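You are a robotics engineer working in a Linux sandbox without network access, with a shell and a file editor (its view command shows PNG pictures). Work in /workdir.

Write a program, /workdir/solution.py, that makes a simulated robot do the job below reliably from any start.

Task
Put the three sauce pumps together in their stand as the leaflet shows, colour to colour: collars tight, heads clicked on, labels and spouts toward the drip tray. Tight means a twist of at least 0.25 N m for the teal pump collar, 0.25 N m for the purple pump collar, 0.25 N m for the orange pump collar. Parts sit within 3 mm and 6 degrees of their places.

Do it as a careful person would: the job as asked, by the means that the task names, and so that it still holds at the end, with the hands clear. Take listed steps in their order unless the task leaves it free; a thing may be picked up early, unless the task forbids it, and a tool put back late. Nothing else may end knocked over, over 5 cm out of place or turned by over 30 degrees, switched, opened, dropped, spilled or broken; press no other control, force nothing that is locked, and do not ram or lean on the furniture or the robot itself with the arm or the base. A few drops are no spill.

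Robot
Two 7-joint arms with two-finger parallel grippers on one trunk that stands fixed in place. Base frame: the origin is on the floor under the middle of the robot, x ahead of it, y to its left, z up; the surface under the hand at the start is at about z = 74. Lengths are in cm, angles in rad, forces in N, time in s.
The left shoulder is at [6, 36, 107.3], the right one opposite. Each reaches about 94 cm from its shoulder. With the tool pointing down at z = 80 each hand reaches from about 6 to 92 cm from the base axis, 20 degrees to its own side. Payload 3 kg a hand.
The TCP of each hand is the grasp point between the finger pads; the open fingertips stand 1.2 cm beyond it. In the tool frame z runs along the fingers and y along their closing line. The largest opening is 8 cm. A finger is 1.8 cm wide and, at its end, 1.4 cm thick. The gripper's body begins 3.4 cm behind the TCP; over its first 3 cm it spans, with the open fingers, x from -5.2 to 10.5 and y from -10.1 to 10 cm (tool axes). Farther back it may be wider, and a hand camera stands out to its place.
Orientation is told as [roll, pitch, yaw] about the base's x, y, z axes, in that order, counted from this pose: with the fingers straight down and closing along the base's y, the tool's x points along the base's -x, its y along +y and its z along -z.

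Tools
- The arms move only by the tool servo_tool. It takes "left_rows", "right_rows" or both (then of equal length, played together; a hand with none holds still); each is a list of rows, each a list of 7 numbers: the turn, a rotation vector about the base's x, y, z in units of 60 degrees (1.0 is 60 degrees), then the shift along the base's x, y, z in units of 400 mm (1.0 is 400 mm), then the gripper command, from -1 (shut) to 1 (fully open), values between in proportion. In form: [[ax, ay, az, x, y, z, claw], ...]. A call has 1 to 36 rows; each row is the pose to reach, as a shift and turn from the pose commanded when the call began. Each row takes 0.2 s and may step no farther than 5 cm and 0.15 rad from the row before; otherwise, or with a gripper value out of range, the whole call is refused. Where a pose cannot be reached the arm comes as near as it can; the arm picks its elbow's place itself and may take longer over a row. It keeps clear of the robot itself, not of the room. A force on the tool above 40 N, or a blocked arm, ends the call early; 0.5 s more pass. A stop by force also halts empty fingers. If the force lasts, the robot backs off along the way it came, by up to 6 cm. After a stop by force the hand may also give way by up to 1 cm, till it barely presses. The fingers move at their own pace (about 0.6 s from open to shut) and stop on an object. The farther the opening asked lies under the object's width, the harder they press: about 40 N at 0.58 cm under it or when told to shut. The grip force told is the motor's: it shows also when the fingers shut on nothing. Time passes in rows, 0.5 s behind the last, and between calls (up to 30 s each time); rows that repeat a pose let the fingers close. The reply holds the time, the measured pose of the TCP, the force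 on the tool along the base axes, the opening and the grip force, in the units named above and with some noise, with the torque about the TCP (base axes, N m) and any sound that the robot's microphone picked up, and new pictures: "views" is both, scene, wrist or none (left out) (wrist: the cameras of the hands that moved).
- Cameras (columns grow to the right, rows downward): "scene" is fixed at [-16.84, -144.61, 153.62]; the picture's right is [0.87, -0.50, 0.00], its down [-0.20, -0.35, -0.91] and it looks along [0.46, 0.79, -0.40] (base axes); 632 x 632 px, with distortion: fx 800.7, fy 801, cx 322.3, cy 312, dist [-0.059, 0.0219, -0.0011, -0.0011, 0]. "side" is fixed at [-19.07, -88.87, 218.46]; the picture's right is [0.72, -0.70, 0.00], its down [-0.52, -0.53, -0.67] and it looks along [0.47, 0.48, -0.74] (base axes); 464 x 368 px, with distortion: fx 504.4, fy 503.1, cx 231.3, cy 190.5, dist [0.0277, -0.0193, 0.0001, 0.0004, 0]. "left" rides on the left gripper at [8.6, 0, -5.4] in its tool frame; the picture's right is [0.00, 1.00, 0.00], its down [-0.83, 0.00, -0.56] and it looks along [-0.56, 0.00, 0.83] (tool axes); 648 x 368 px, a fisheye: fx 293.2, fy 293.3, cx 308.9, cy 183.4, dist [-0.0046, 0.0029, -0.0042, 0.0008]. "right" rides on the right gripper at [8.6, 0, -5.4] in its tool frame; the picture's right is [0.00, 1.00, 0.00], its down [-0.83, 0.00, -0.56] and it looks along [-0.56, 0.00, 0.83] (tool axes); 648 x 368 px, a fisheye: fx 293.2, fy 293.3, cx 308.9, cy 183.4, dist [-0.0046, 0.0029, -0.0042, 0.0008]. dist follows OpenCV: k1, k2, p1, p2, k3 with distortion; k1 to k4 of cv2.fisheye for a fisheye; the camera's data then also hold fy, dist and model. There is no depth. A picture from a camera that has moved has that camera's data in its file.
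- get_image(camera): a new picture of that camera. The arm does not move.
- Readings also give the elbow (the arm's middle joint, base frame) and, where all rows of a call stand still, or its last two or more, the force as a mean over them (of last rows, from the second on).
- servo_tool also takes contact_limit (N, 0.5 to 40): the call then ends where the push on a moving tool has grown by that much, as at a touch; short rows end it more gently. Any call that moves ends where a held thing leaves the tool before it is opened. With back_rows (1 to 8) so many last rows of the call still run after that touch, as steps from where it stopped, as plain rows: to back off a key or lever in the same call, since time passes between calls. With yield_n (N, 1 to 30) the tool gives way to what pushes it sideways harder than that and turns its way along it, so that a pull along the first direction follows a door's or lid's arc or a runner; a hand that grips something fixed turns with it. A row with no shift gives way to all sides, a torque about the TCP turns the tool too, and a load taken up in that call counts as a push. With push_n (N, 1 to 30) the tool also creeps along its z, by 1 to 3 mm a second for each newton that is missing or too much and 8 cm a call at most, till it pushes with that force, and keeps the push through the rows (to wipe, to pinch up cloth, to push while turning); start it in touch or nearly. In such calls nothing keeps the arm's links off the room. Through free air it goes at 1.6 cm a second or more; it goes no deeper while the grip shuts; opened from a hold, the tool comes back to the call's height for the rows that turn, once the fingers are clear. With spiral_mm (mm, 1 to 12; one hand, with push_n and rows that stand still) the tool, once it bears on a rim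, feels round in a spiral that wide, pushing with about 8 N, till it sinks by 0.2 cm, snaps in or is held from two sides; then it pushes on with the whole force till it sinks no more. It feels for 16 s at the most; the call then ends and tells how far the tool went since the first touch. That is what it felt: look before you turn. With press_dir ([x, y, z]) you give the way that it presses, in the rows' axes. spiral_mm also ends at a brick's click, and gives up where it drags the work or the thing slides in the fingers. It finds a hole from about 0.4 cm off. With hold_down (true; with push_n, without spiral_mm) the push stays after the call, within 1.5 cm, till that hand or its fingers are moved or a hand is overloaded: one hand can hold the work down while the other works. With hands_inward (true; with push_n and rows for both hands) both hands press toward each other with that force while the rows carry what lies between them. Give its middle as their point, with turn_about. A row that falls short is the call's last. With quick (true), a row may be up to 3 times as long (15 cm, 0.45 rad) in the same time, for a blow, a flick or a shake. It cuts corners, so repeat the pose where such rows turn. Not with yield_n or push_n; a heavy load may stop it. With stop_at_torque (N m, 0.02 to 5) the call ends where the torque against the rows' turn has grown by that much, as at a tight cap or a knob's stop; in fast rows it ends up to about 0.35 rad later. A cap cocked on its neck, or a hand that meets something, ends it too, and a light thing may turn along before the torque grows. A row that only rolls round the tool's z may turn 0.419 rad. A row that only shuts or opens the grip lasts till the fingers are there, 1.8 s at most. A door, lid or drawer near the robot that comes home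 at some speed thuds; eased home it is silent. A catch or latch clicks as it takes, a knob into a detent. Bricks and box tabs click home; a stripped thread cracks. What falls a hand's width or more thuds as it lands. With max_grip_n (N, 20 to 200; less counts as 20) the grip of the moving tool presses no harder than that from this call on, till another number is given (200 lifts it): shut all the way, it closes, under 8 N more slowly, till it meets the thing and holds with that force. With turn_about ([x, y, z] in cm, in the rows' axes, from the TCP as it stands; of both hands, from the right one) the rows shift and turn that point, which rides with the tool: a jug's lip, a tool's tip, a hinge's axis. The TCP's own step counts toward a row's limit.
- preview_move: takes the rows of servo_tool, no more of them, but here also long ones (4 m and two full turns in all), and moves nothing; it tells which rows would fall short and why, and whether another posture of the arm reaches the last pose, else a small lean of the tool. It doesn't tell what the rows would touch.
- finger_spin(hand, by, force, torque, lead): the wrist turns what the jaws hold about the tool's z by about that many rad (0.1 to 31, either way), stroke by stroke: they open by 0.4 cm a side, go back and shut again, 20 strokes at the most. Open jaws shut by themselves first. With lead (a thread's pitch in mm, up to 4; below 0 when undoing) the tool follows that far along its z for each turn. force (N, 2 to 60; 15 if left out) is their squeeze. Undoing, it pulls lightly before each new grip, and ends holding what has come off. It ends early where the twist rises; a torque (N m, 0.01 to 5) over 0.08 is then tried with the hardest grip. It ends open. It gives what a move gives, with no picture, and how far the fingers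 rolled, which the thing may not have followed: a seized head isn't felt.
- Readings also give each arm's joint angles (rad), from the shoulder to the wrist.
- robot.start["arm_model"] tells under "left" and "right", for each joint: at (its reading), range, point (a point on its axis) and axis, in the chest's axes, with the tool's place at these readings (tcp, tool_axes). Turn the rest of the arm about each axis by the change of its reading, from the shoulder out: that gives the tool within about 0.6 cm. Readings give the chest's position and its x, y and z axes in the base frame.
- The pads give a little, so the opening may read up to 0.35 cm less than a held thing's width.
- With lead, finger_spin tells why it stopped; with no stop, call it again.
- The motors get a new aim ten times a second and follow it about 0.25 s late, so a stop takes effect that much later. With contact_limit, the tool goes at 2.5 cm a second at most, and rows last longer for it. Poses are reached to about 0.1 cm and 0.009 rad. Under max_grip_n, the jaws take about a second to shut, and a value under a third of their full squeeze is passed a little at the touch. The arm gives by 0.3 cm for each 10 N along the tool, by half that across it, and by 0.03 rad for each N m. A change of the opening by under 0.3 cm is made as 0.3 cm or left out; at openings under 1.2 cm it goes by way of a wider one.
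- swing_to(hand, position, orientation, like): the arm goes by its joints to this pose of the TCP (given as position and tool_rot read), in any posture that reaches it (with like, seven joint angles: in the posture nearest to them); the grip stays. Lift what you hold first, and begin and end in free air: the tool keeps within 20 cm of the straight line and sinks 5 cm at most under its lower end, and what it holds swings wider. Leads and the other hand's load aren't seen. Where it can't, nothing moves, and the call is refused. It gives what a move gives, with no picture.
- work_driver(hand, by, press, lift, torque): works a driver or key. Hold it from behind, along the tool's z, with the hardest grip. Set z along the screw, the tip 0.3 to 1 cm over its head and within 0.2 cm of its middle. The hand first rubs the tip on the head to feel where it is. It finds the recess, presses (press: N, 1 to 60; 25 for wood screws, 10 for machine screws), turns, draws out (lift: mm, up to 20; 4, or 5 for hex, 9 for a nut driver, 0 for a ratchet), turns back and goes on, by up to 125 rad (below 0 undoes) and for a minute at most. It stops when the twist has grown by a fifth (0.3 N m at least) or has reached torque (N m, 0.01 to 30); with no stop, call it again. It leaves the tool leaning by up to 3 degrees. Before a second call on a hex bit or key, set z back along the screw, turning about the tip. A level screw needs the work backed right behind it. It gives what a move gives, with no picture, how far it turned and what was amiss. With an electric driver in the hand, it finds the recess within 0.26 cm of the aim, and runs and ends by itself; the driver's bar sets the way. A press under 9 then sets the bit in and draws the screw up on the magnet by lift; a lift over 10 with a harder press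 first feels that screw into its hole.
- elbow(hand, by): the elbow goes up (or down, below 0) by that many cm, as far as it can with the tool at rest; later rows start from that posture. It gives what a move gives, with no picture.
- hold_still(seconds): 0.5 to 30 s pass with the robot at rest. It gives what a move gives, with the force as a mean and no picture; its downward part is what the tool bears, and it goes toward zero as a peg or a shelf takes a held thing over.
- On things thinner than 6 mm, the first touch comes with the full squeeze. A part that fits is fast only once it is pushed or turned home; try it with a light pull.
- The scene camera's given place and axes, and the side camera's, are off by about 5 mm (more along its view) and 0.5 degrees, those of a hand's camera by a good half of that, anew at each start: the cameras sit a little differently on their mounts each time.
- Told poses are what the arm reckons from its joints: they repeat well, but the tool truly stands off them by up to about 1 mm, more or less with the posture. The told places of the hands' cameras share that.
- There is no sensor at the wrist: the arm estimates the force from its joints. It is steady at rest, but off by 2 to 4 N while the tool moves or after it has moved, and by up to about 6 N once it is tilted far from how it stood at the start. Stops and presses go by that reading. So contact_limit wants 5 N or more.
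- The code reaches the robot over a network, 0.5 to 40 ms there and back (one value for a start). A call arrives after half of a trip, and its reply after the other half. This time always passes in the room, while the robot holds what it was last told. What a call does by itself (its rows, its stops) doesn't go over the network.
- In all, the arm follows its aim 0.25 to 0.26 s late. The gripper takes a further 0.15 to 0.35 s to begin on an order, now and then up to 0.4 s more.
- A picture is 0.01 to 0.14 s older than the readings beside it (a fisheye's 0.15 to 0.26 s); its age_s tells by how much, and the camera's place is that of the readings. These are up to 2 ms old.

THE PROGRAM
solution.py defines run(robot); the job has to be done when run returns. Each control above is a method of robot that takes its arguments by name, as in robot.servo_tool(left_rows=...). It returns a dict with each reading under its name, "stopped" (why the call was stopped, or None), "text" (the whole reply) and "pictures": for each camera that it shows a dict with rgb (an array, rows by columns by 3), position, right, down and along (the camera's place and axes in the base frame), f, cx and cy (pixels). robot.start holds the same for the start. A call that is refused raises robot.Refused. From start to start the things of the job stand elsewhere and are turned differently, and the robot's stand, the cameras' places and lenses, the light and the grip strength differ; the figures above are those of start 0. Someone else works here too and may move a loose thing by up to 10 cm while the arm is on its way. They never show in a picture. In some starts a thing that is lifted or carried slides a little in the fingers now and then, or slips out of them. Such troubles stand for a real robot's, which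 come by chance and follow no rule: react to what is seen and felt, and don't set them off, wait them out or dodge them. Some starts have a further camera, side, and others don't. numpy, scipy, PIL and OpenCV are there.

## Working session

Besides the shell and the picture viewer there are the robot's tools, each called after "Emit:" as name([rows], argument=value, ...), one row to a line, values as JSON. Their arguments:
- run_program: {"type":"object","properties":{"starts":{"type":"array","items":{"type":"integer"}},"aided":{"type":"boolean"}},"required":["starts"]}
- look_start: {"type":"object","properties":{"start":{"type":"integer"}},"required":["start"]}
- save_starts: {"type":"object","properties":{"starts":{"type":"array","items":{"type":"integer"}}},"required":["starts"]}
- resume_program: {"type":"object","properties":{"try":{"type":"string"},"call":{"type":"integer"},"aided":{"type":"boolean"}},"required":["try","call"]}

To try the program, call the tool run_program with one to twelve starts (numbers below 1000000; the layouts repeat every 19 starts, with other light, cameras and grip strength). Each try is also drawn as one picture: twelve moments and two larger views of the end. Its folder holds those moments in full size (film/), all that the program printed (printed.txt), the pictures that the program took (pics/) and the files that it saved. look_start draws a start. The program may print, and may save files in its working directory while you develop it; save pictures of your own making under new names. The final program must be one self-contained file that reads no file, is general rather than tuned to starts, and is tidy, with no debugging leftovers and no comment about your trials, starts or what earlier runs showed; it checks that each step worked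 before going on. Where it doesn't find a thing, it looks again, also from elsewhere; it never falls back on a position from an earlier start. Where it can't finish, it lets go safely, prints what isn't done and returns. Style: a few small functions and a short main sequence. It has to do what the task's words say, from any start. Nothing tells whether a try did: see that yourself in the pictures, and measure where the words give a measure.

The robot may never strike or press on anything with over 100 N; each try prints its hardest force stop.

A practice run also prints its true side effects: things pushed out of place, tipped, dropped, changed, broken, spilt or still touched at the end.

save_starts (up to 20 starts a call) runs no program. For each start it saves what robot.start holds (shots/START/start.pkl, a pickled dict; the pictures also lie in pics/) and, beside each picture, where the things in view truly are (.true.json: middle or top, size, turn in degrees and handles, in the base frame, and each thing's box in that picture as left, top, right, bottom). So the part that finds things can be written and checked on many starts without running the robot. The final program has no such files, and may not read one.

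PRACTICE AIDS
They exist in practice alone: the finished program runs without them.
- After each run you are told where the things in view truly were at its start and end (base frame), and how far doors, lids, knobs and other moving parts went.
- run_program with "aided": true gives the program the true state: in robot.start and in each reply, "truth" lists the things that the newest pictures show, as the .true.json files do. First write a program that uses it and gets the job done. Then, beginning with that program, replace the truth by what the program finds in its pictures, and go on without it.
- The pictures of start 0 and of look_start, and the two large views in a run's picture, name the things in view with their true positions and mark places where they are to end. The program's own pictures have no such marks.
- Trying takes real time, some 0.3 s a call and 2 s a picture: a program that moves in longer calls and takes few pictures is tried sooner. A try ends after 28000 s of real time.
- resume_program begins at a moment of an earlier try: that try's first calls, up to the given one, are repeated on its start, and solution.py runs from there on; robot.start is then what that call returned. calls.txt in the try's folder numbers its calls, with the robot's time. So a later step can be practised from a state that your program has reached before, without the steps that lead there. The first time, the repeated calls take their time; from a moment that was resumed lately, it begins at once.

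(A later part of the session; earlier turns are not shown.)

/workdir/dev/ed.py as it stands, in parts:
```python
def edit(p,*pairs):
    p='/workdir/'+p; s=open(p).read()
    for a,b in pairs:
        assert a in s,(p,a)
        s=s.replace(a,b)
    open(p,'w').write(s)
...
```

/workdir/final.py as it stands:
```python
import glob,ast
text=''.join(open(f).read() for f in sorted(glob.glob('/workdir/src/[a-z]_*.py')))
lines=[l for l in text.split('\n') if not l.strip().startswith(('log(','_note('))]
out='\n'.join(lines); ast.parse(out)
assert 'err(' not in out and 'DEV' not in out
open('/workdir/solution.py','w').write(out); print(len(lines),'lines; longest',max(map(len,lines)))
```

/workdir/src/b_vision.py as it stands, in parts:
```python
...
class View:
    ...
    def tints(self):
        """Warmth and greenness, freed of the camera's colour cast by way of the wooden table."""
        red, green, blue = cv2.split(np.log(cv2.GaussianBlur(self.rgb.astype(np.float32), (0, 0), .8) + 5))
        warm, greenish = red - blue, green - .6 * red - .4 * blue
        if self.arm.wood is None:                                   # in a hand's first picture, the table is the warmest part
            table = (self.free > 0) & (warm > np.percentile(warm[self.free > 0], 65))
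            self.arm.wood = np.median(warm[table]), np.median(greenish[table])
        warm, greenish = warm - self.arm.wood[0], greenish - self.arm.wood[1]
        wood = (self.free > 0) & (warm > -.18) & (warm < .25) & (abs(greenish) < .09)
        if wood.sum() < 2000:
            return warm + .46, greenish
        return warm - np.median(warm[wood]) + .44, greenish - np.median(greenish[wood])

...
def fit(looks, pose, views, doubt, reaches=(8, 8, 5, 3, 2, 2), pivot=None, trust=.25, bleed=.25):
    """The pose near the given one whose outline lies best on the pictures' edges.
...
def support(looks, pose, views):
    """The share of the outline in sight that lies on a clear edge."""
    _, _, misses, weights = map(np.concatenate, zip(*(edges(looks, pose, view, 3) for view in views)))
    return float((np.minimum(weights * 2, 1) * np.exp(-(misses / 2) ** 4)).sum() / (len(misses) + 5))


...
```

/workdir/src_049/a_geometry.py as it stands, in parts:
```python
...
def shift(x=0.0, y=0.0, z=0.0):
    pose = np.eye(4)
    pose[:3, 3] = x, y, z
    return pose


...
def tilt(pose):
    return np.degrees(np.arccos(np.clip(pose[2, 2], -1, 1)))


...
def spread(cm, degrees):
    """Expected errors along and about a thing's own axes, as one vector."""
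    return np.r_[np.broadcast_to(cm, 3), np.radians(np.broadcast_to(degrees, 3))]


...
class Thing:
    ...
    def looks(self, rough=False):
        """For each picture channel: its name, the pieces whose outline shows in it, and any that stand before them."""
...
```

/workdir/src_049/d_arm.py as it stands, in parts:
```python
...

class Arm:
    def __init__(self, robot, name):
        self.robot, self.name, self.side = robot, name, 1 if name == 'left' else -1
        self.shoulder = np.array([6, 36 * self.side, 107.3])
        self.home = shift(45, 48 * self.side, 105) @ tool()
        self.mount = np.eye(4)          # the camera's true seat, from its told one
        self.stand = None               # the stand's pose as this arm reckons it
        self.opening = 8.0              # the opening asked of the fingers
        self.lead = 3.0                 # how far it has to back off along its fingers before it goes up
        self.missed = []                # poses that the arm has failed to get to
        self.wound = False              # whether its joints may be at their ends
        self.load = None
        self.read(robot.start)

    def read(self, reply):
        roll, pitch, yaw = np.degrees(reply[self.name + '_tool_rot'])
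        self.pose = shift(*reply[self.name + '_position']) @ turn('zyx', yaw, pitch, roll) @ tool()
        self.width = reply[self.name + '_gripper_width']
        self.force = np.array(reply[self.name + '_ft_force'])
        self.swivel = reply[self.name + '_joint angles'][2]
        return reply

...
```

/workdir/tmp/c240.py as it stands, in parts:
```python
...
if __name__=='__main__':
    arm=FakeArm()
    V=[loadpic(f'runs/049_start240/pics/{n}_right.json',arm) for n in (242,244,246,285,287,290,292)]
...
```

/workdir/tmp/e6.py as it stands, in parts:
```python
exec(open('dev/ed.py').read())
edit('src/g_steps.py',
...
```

```bash
cd /workdir && python - <<'E'
exec(open('dev/ed.py').read())
import glob
edit('src/b_vision.py',("(warm > np.percentile(warm[self.free > 0], 65))","(warm >= np.percentile(warm[self.free > 0], 65))"),
 ("# in a hand's first picture, the table is the warmest part","# the warmest third of a hand's first picture is table"))
f=[p for p in glob.glob('src/*.py') if 'class Arm:' in open(p).read()][0]
edit(f,("""        self.stand = None               # the stand's pose as this arm reckons it
""","""        self.wood = None                # the table's warmth and greenness as this camera shows them
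        self.stand = None               # the stand's pose as this arm reckons it
"""))
E
sed -i "s|    arm=FakeArm()\$|    arm=FakeArm(); loadpic('runs/049_start240/pics/001_right.json',arm).tints()|" tmp/c240.py && cat >> tmp/c240.py <<'E'
    for S,z in ((V[:3],85.1),(V[4:],84.4)):
        p0=shift(70.05,-7.5,z)
        p=fit(th.looks(),p0,S,spread(1,15)); print('from',z,p[:3,3],tilt(p),support(th.looks(),p,S))
E
python tmp/c240.py
```

```text
wood 8540 0.26 0.075 collar warm [1.06 0.52 1.13 0.29] green [-0.08 -0.09 -0.06 -0.05] support 0.8
wood 3994 0.43 -0.033 collar warm [0.18 0.82 0.77 1.05] green [-0.01 -0.13 -0.13 -0.06] support 0.76
wood 5277 0.26 0.079 collar warm [1.18 1.22 0.33 0.64] green [-0.05 -0.02 -0.06 -0.06] support 0.78
wood 5338 0.45 -0.02 collar warm [0.16 0.81 0.77 1.13] green [-0.02 -0.11 -0.11 -0.08] support 0.78
wood 8473 0.26 0.075 collar warm [1.07 0.72 1.1  0.51] green [-0.09 -0.1  -0.08 -0.08] support 0.8
wood 3720 0.43 -0.032 collar warm [0.13 0.82 0.73 1.35] green [-0.   -0.13 -0.13 -0.03] support 0.79
wood 4932 0.26 0.078 collar warm [1.1  1.2  0.37 0.69] green [-0.07 -0.02 -0.06 -0.1 ] support 0.76
[70.09 -7.5  85.19] 2.3821292193989856 0.8229827217287604
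[70.06 -7.52 84.43] 1.9034242589281853 0.8197706148420045
from 85.1 [70.09 -7.5  85.19] 2.2977914858325814 0.8238267468269123
from 84.4 [70.06 -7.52 84.43] 1.9034242589281853 0.8197706148420045
```

View /workdir/tmp/a.png

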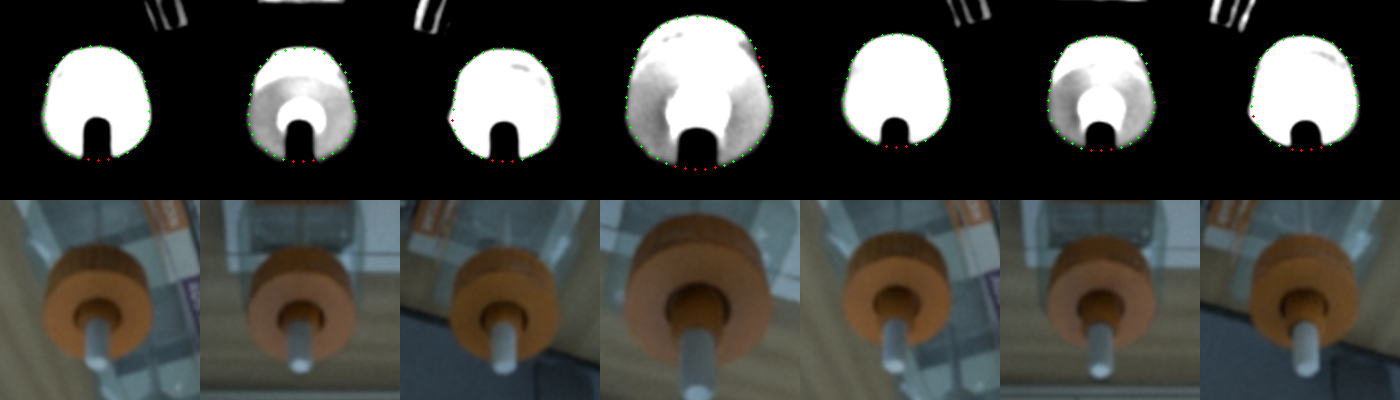

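```bash
cd /workdir && python final.py && cp solution.py final_050.py && diff final_049.py solution.py; python -m py_compile solution.py; sed -n '600,790p' solution.py
```

```text
1496 lines; longest 129
281c281,285
<         wood = (self.free > 0) & (warm > .25) & (warm < .7) & (abs(greenish) < .1)
---
>         if self.arm.wood is None:                                   # the warmest third of a hand's first picture is table
>             table = (self.free > 0) & (warm >= np.percentile(warm[self.free > 0], 65))
>             self.arm.wood = np.median(warm[table]), np.median(greenish[table])
>         warm, greenish = warm - self.arm.wood[0], greenish - self.arm.wood[1]
>         wood = (self.free > 0) & (warm > -.18) & (warm < .25) & (abs(greenish) < .09)
283c287
<             return warm, greenish - .02
---
>             return warm + .46, greenish
645a650
>         self.wood = None                # the table's warmth and greenness as this camera shows them
class Trouble(Exception):
    """A step did not go as planned."""


def skin(pieces, step):
    """Points all over the faces of convex pieces."""
    weights = np.array([(u, v, 40 - u - v) for u in range(41) for v in range(41 - u)]) / 40
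    points = np.concatenate([weights @ face for piece in pieces for face in piece[ConvexHull(piece).simplices]])
    points = np.r_[np.concatenate(pieces), points]
    return points[np.unique(np.rint(points / step), axis=0, return_index=True)[1]]


FINGER_SKIN = skin(FINGER, .5)
BODY_SKIN = np.r_[skin(PALM, .8), skin(WRIST, 1.6)]
KNUCKLE_SKIN = skin([carry(turn('x', 90), rod(-11, 11, 6.2))], 1.2)


def hand_skin(opening):
    finger = FINGER_SKIN + [0, opening / 2, 0]
    return np.r_[finger, finger * [1, -1, 1], BODY_SKIN]


def clearance(points, things, most=2.0, floor=TABLE):
    """How far the points keep from the table and from these things, counted up to `most`."""
    least = min(most, points[:, 2].min() - floor)
    for thing in things:
        local = carry(inverse(thing.pose), points)
        near = local[((local > thing.solid.low - least) & (local < thing.solid.high + least)).all(1)]
        if len(near):
            least = min(least, thing.solid.distance(near).min())
        if least <= 0:
            break
    return least


class Load:
    """A part in a hand."""

    def __init__(self, part, grasp, hold, width):
        self.part, self.grasp, self.width = part, grasp, width
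        self.hold = hold                # its pose in the tool's axes
        self.origin = part.pose         # where it was taken from


class Arm:
    def __init__(self, robot, name):
        self.robot, self.name, self.side = robot, name, 1 if name == 'left' else -1
        self.shoulder = np.array([6, 36 * self.side, 107.3])
        self.home = shift(45, 48 * self.side, 105) @ tool()
        self.mount = np.eye(4)          # the camera's true seat, from its told one
        self.wood = None                # the table's warmth and greenness as this camera shows them
        self.stand = None               # the stand's pose as this arm reckons it
        self.opening = 8.0              # the opening asked of the fingers
        self.lead = 3.0                 # how far it has to back off along its fingers before it goes up
        self.missed = []                # poses that the arm has failed to get to
        self.wound = False              # whether its joints may be at their ends
        self.load = None
        self.read(robot.start)

    def read(self, reply):
        roll, pitch, yaw = np.degrees(reply[self.name + '_tool_rot'])
        self.pose = shift(*reply[self.name + '_position']) @ turn('zyx', yaw, pitch, roll) @ tool()
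        self.width = reply[self.name + '_gripper_width']
        self.force = np.array(reply[self.name + '_ft_force'])
        self.swivel = reply[self.name + '_joint angles'][2]
        return reply

    def look(self):
        return View(self.robot.get_image(camera=self.name)['pictures'][self.name], self)

    def split(self, pose):
        """The tool's swing away from straight down, its yaw within the wrist's range, and the middle of that range."""
        up = -pose[:3, 2]
        swing = unit(np.array([-up[1], up[0], 0])) * np.arccos(np.clip(up[2], -1, 1))
        out = pose[:3, 3] + WRIST_BACK * up - self.shoulder
        middle = np.degrees(np.arctan2(out[1], out[0])) - 45 * self.side
        return swing, (heading(spin(-swing) @ pose @ tool()) - middle + 180) % 360 - 180 + middle, middle

    def spare(self, pose):
        """How many cm of reach the arm has left at this pose; below 0 it doesn't get there."""
        out = carry(pose, [0, 0, -WRIST_BACK]) - self.shoulder
        along = out @ pose[:3, 2]
        _, yaw, middle = self.split(pose)
        bent_back = np.r_[unit(out[:2]), .55] @ pose[:3, 2]
        stretch = np.hypot(along, np.sqrt(out @ out - along ** 2) - KNUCKLE)
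        return min(71 - stretch, (152 - abs(yaw - middle)) / 5, 60 * (.56 - bent_back))

    def knuckle(self, pose):
        """Points on the wrist's joint, which juts out toward the robot, and hangs low when the fingers point away."""
        back, along = carry(pose, [0, 0, -WRIST_BACK]), pose[:3, 2]
        inward = (self.shoulder - back) * [1, 1, 0]
        middle = back + KNUCKLE * unit(inward - (inward @ along) * along)
        return carry(shift(*middle) @ turn('z', np.degrees(np.arctan2(inward[1], inward[0]))), KNUCKLE_SKIN)

    def line(self, start, goal, step):
        """The poses from start to goal, one for each row."""
        (swing0, yaw0, _), (swing1, yaw1, _) = self.split(start), self.split(goal)
        way = goal[:3, 3] - start[:3, 3]
        angle = np.radians(abs(yaw1 - yaw0)) + np.linalg.norm(swing1 - swing0)
        count = int(max(np.linalg.norm(way) / step, angle / min(.12, step / 12))) + 1
        return [shift(*start[:3, 3] + t * way) @ spin(swing0 + t * (swing1 - swing0)) @ tool(yaw0 + t * (yaw1 - yaw0))
                for t in np.arange(1, count + 1) / count]

    def call(self, control, **arguments):
        """Use one of the robot's controls, and see that the load is still there afterwards."""
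        try:
            reply = self.read(getattr(self.robot, control)(**arguments))
        except self.robot.Refused as refusal:
            raise Trouble(f'{self.name} arm: {refusal}') from None
        stopped = reply['stopped'] or ''
        if self.load and (self.width < self.load.width / 2 or 'left the tool' in stopped):
            lost, self.load = self.load, None
            lost.part.pose = self.pose @ lost.hold
            raise Trouble(f'the {lost.part} slipped out of the fingers')
        if 'blocked' in stopped:
            self.missed.append(self.pose)
            raise Trouble(f'the {self.name} arm was blocked')
        return reply

    def servo(self, poses, **options):
        rows = [[*rotvec(pose @ inverse(self.pose)) / np.radians(60), *(pose - self.pose)[:3, 3] / 40, self.opening / 4 - 1]
                for pose in poses]
        return self.call('servo_tool', **{self.name + '_rows': rows}, views='none', **options)

    def follow(self, poses, **options):
        """Go through the poses in as many calls as it takes; tell what stopped the arm, if anything did."""
        while poses:
            turns = [np.linalg.norm(rotvec(pose @ inverse(self.pose))) > 2.8 for pose in poses[:36]]
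            count = turns.index(True) if any(turns) else len(turns)
            stopped = self.servo(poses[:count], **options)['stopped']
            if stopped:
                return stopped
            miss = offset(self.pose, poses[count - 1])
            if not options and (np.linalg.norm(miss[:3]) > .3 or np.linalg.norm(miss[3:]) > .02):
                self.servo(self.line(self.pose, poses[count - 1], 2) + [poses[count - 1]] * 2)
                miss = offset(self.pose, poses[count - 1])
                if np.linalg.norm(miss[:3]) > .5 or np.linalg.norm(miss[3:]) > .035:
                    self.missed.append(poses[count - 1])
                    self.wound = True
                    raise Trouble(f'the {self.name} arm fell short')
            poses = poses[count:]

    def move(self, *goals, step=4.0):
        """Go through free air by straight lines, and come to rest."""
        poses = [self.pose]
        for goal in goals:
            poses += self.line(poses[-1], goal, step)
        stopped = self.follow(poses[1:] + poses[-1:] * 2)
        if stopped:
            raise Trouble(f'{self.name} arm: {stopped}')

    def feel(self, goal, limit, beyond=0.0, step=.3):
        """Go straight to the goal, or that far below it, till something pushes back; tell the height left."""
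        self.follow(self.line(self.pose, shift(z=-beyond) @ goal, step), contact_limit=limit)
        return self.pose[2, 3] - goal[2, 3]

    def lifted(self, pose, height=CRUISE):
        """The pose, raised as far as the hand and its load need to pass over everything."""
        points = hand_skin(self.opening if self.load is None else self.width)
        if self.load:
            points = np.r_[points, carry(self.load.hold, self.load.part.solid.corners)]
        return shift(z=max(0, height - carry(pose, points)[:, 2].min())) @ pose

    def unwind(self):
        """Rise as far as the posture allows, and go home by the joints."""
        self.wound = False
        self.servo(self.line(self.pose, self.lifted(self.pose, CRUISE + 10), 3))
        home = self.lifted(self.home, CRUISE + 10)[:3, 3].tolist()
        self.call('swing_to', hand=self.name, position=home, orientation=[0, 0, 0], like=HOME_JOINTS)

    def travel(self, goal):
        """Go up, across and down."""
        if self.wound:
            self.unwind()
        across = [self.lifted(pose) for pose in [self.pose] + self.line(self.pose, goal, 3.2)]
        if np.hypot(*(goal - self.pose)[:2, 3]) < 1 and np.linalg.norm(offset(self.pose, goal)[3:]) < .15:
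            across = []
        self.move(*across, goal)

    def grip(self, opening, force=200):
        self.opening = min(opening, 8.0)
        self.servo([self.pose], max_grip_n=force)


# ---------------------------------------------------------------- the scene

AROUND = (180, 108, 36, -36, -108)
FOUND = {'stand': .55, 'tray': .5, 'bottle': .48, 'tube': .45, 'collar': .62, 'head': .62}


class Scene:
```

```bash
cd /workdir && sed -n '974,1136p' solution.py
```

```text
Plan = namedtuple('Plan', 'cost arm grasp goal')


def pinch(tip, yaw, pitch, aside=0.0):
    """The tool over a thing's axis, or that far to the camera's side of it, with the fingertips at that height."""
    height = tip + 1.2 * np.cos(np.radians(pitch)) + .9 * np.sin(np.radians(abs(pitch)))
    return turn('z', yaw) @ shift(-aside, 0, height) @ tool(0, pitch)


def edgewise(height, radius, width):
    """Grasps that pinch a disc by its two faces, with the TCP that far from its axis."""
    return [Grasp(turn('z', roll) @ shift(radius, 0, height) @ turn('yz', -90, side), width, width + 1.4, 3, 7.0)
            for roll in range(0, 360, 10) for side in (90, -90)]


def leaning(pitch):
    """The cost and lead of a grasp with that pitch; the steep ones reach in under the rack."""
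    return (3.5, 7.0) if pitch < -47 else (abs(pitch) / 25, 3.0)


FASTENING = {   # square on, as turning and pressing want it
    'collar': [Grasp(pinch(1.2, yaw, 0), 3.9, 5.2, 0) for yaw in range(0, 360, 15)],
    'head': [Grasp(pinch(1.2, yaw, 0), 2.55, 4.0, 0) for yaw in (0, 180)]}
GRASPS = {
    'tray': [Grasp(turn('z', wall) @ shift(-2.3, y) @ pinch(.68, yaw, 0), .3, 2.4, abs(y))
             for wall in (0, 180) for y in (0, 2, -2, 4, -4) for yaw in (90, -90)],
    'bottle': [Grasp(shift(z=7.9) @ tool(yaw, pitch), 5.2, 6.6, abs(pitch) / 40 + (yaw != 0) * .3)
               for yaw in range(0, 360, 90) for pitch in (0, 10, -10, 20, -20, 30, -30, 45, -45, 55, -55, 65, -65)],
    'tube': [Grasp(pinch(.45, yaw, pitch), 1.3, 3.0, abs(pitch) / 30)
             for yaw in range(0, 360, 15) for pitch in (0, 10, 20, 30, -20, 45, -45)],
    'collar': FASTENING['collar'] + [
        Grasp(pinch(tip, yaw, pitch, aside), 3.9, 5.2, .6 + abs(aside) + (tip > 1) + leaning(pitch)[0], leaning(pitch)[1])
        for yaw in range(0, 360, 15)
        for tip, pitch, aside in (*itertools.product([.8], (12, 20, 28), (0, .4)), (1.35, 0, 0), (1.1, -58, -.9), (.8, -54, -.9),
                                  *itertools.product([.8], (45, -15, -30, -45, -48, -54), [0]))],
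    'head': [Grasp(pinch(tip, back + side * yaw, pitch, aside * (1 if back else -1)), 2.55, 4.0,
                   yaw / 60 + 3 * aside + (tip > 1.2) + leaning(pitch)[0], leaning(pitch)[1])
             for back in (0, 180) for yaw, aside in ((0, 0), (15, 0), (30, 0), (45, .25), (62, .75)) for side in (1, -1)
             for pitch, tip in ((0, 1.2), *itertools.product((12, 22, -15, -30, -48, -55), [1]),
                                (0, 1.4), (14, 1.35), (-14, 1.35))]}
FALLEN = {      # for parts that lie on their side or their top; a head is taken by its stem, clear of its wider top
    'bottle': [Grasp(shift(z=height) @ tool(yaw, side * pitch), 5.2, 6.6, 0) for yaw in range(0, 360, 90) for side in (1, -1)
               for height, pitch in ((7.9, 35), (7.9, 45), (7.9, 55), (7, 65), (6, 78), (5.4, 90), (3, 90), (4, 115))],
    'tube': [Grasp(pinch(.45, yaw, pitch, .4 * np.sign(pitch)), 1.3, 3.0, 0)
             for yaw in range(0, 360, 15) for pitch in (40, -40, 55, -55, 70, -70, 85, -85)] + [
        Grasp(shift(z=height) @ tool(yaw, side * pitch) @ shift(z=-back), width, width + 1.3, 2.5, 5.0)
        for height, width, back in ((3.1, .78, .7), (-1.6, 1.7, .5), (-5, .6, .8), (-7.7, .6, .88))
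        for yaw in range(0, 360, 10) for side in (1, -1) for pitch in (45, 65, 90, 115, 135)] + edgewise(.1, 2.13, .2),
    'collar': [Grasp(shift(z=1) @ tool(yaw, side * pitch) @ shift(z=-.5), 3.9, 5.2, 0)
               for yaw in range(0, 360, 15) for side in (1, -1) for pitch in (45, 65, 90, 115, 135)] + [
        grasp._replace(pose=OVER @ grasp.pose) for grasp in GRASPS['collar']] + edgewise(1, 1.5, 2),
    'head': [Grasp(turn('z', roll) @ shift(z=height) @ turn('x', side * swing) @ tool(yaw) @ shift(z=-.65), 1.74, 3.0, cost,
                   7.0 if swing == 140 else 3.0)
             for swing, height, cost in ((90, .15, 0), (79, -.07, .3), (69, -.3, 1.1), (120, 0, 1), (140, .1, 2), (180, .4, 0))
             for side in (1, -1) for roll in (0, 11, -11) for yaw in (90, -90)] + [
        grasp._replace(pose=shift(z=1.3) @ turn('y', skew) @ grasp.pose, cost=3 + abs(skew) / 15)
        for skew in (0, 22, -22) for radius in (.3, .65) for grasp in edgewise(0, radius, 2.6)]}
DRAGS = [       # with the fingertips on top of a collar that they can't get round
    Grasp(pinch(2.15, yaw, pitch, aside), 0, .4, 20 - 2 * aside, 7.0)
    for yaw in range(0, 360, 15) for pitch in (-45, -50, -55) for aside in (-.45, -1, -1.5)]
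LEANS = {       # from upright, at which a part can be put on the table, and its rolls about its own axis
    'tray': ((0,), (0, 180)), 'bottle': ((0, 90), range(0, 360, 90)), 'tube': ((83,), range(0, 360, 15)),
    'collar': ((0, 97, 180), range(0, 360, 15)), 'head': ((0, 90, 180), (90, 270))}


def grasps_for(part):
    return (FALLEN if part.toppled and part.kind in FALLEN else GRASPS)[part.kind]


def effort(arm, part, place, grasp, obstacles):
    """How awkward it is for the hand to get at the part in that place, and away; infinite where it can't."""
    pose = place @ grasp.pose
    spare = min(arm.spare(pose), arm.spare(shift(z=max(CRUISE + 6 - pose[2, 3], 6)) @ pose))
    if spare < 0 or pose[2, 2] > .05:
        return np.inf
    hand = hand_skin(grasp.opening)
    points = np.concatenate([carry(backed(pose, way, grasp.lead), hand) for way in np.arange(0, grasp.lead + 6.1, 1.5)])
    if clearance(points, [Thing(part.kind, pose=place)], .05) < 0 and part.kind != 'tray':
        return np.inf
    if pose[2, 2] > -.99:
        lifts = (1.5, 3, 4.5, 6, 9) if grasp.lead == 3 or place is not part.pose else ()
        points = np.concatenate([points, arm.knuckle(pose)] + [carry(shift(z=z) @ pose, hand) for z in lifts])
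    floor = min(TABLE + BOARD, carry(place, part.solid.corners)[:, 2].min())
    boards = [Thing('board', pose=thing.pose) for thing in obstacles if thing.kind == 'rack']
    room = clearance(points, [thing for thing in obstacles if np.hypot(*(thing.middle - pose[:3, 3])[:2]) < 45])
    room = min(room, carry(pose, BODY_SKIN)[:, 2].min() - floor)
    if room < .1 or points[:, 2].min() < floor or clearance(points, boards, .05) < 0:
        return np.inf
    swing, yaw, middle = arm.split(pose)
    missed = sum(1 + 2 * (np.linalg.norm(offset(pose, other)[3:]) < .35)
                 for other in arm.missed if np.hypot(*(pose - other)[:2, 3]) < 7)
    return 1.5 * missed + .6 / room + 4 / (spare + 1) + ((yaw - middle - 25 * arm.side) / 130) ** 2 + 2 * swing @ swing


def plan(scene, part, goals, grasps):
    """The easiest way to take the part where it lies and to set it down at one of the goals, or None."""
    plans, obstacles = [], scene.known(part)
    for arm in scene.arms:
        efforts = {}
        for grasp in grasps:
            taking = grasp.cost + effort(arm, part, part.pose, grasp, obstacles)
            for goal in goals if taking < np.inf else ():
                key = ((goal @ grasp.pose).round(2) + 0).tobytes()
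                if key not in efforts:
                    efforts[key] = effort(arm, part, goal, grasp, obstacles)
                plans.append(Plan(taking + efforts[key], arm, grasp, goal))
    return min((option for option in plans if option.cost < np.inf), key=first, default=None)


def plan_seating(scene, part):
    """A toppled head may go on facing any way, and is turned afterwards."""
    headings = range(0, 360, 15 if part.kind == 'head' and part.toppled else SYMMETRY[part.kind])
    return plan(scene, part, [scene.seat(part) @ turn('z', yaw) for yaw in headings], grasps_for(part))


def plan_fastening(scene, part):
    return plan(scene, part, [part.pose if part.kind == 'collar' else scene.seat(part)], FASTENING[part.kind])


def grounded(part, pose):
    """The pose, shifted so that the part rests on the origin."""
    corners = carry(pose, part.solid.corners)
    return shift(*-(corners.min(0) + corners.max(0))[:2] / 2, -corners[:, 2].min()) @ pose


def bare_spot(scene, part):
    """A place on the table in front of the stand, away from the other things."""
    spots = [scene.stand.pose @ shift(x, y) for x in (-19, -24) for y in (0, -4, 4, -9, 9)]
    return max(spots, key=lambda spot: clearance(carry(spot, [[0, 0, 1]]), scene.known(part), 11, -np.inf))


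def plan_staging(scene, part):
    """Put the part on the bare table: upright if it can be, or else with its top toward the robot."""
    (leans, rolls), headings = LEANS[part.kind], (0,) if part.kind == 'tray' else range(-75, 76, 30)
    spot, best = bare_spot(scene, part), None
    for lean in (lean for lean in leans if lean < tilt(part.pose) + (-45 if part.staged else 45)):
        if not best or best.cost > 7.5:
            goals = [spot @ grounded(part, turn('zyz', yaw, -lean, roll)) for yaw in headings for roll in rolls]
            way = plan(scene, part, goals, grasps_for(part))
            best = way if way and (not best or way.cost < best.cost - 3) else best
    return best


def easiest_grasp(scene, part, obstacles):
    grasps = grasps_for(part) + (DRAGS if part.kind == 'collar' and not part.toppled else [])
    return min((Plan(grasp.cost + effort(arm, part, part.pose, grasp, obstacles), arm, grasp, None)
                for arm in scene.arms for grasp in grasps), key=first)


def blockers(scene, part):
    """The loose parts that stand in the way of the grasp which would be the easiest without them."""
    loose = [other for other in scene.parts if other is not part and other.views and not (other.seated or scene.perched(other))]
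    way = easiest_grasp(scene, part, [thing for thing in scene.known(part) if thing not in loose])
    return [other for other in loose if way.cost < np.inf and effort(way.arm, part, part.pose, way.grasp, [other]) == np.inf]


def hemmed_in(scene, part):
    """Whether the hands could hardly get at a loose collar or head once the bottles stand in the stand."""
    later = [Thing(kind, colour, scene.seat(Thing(kind, colour))) for kind in ('bottle', 'tube') for colour in COLOURS]
    return easiest_grasp(scene, part, later + [t for t in scene.known(part) if t.kind not in ('bottle', 'tube')]).cost > 4


# ---------------------------------------------------------------- handling
```

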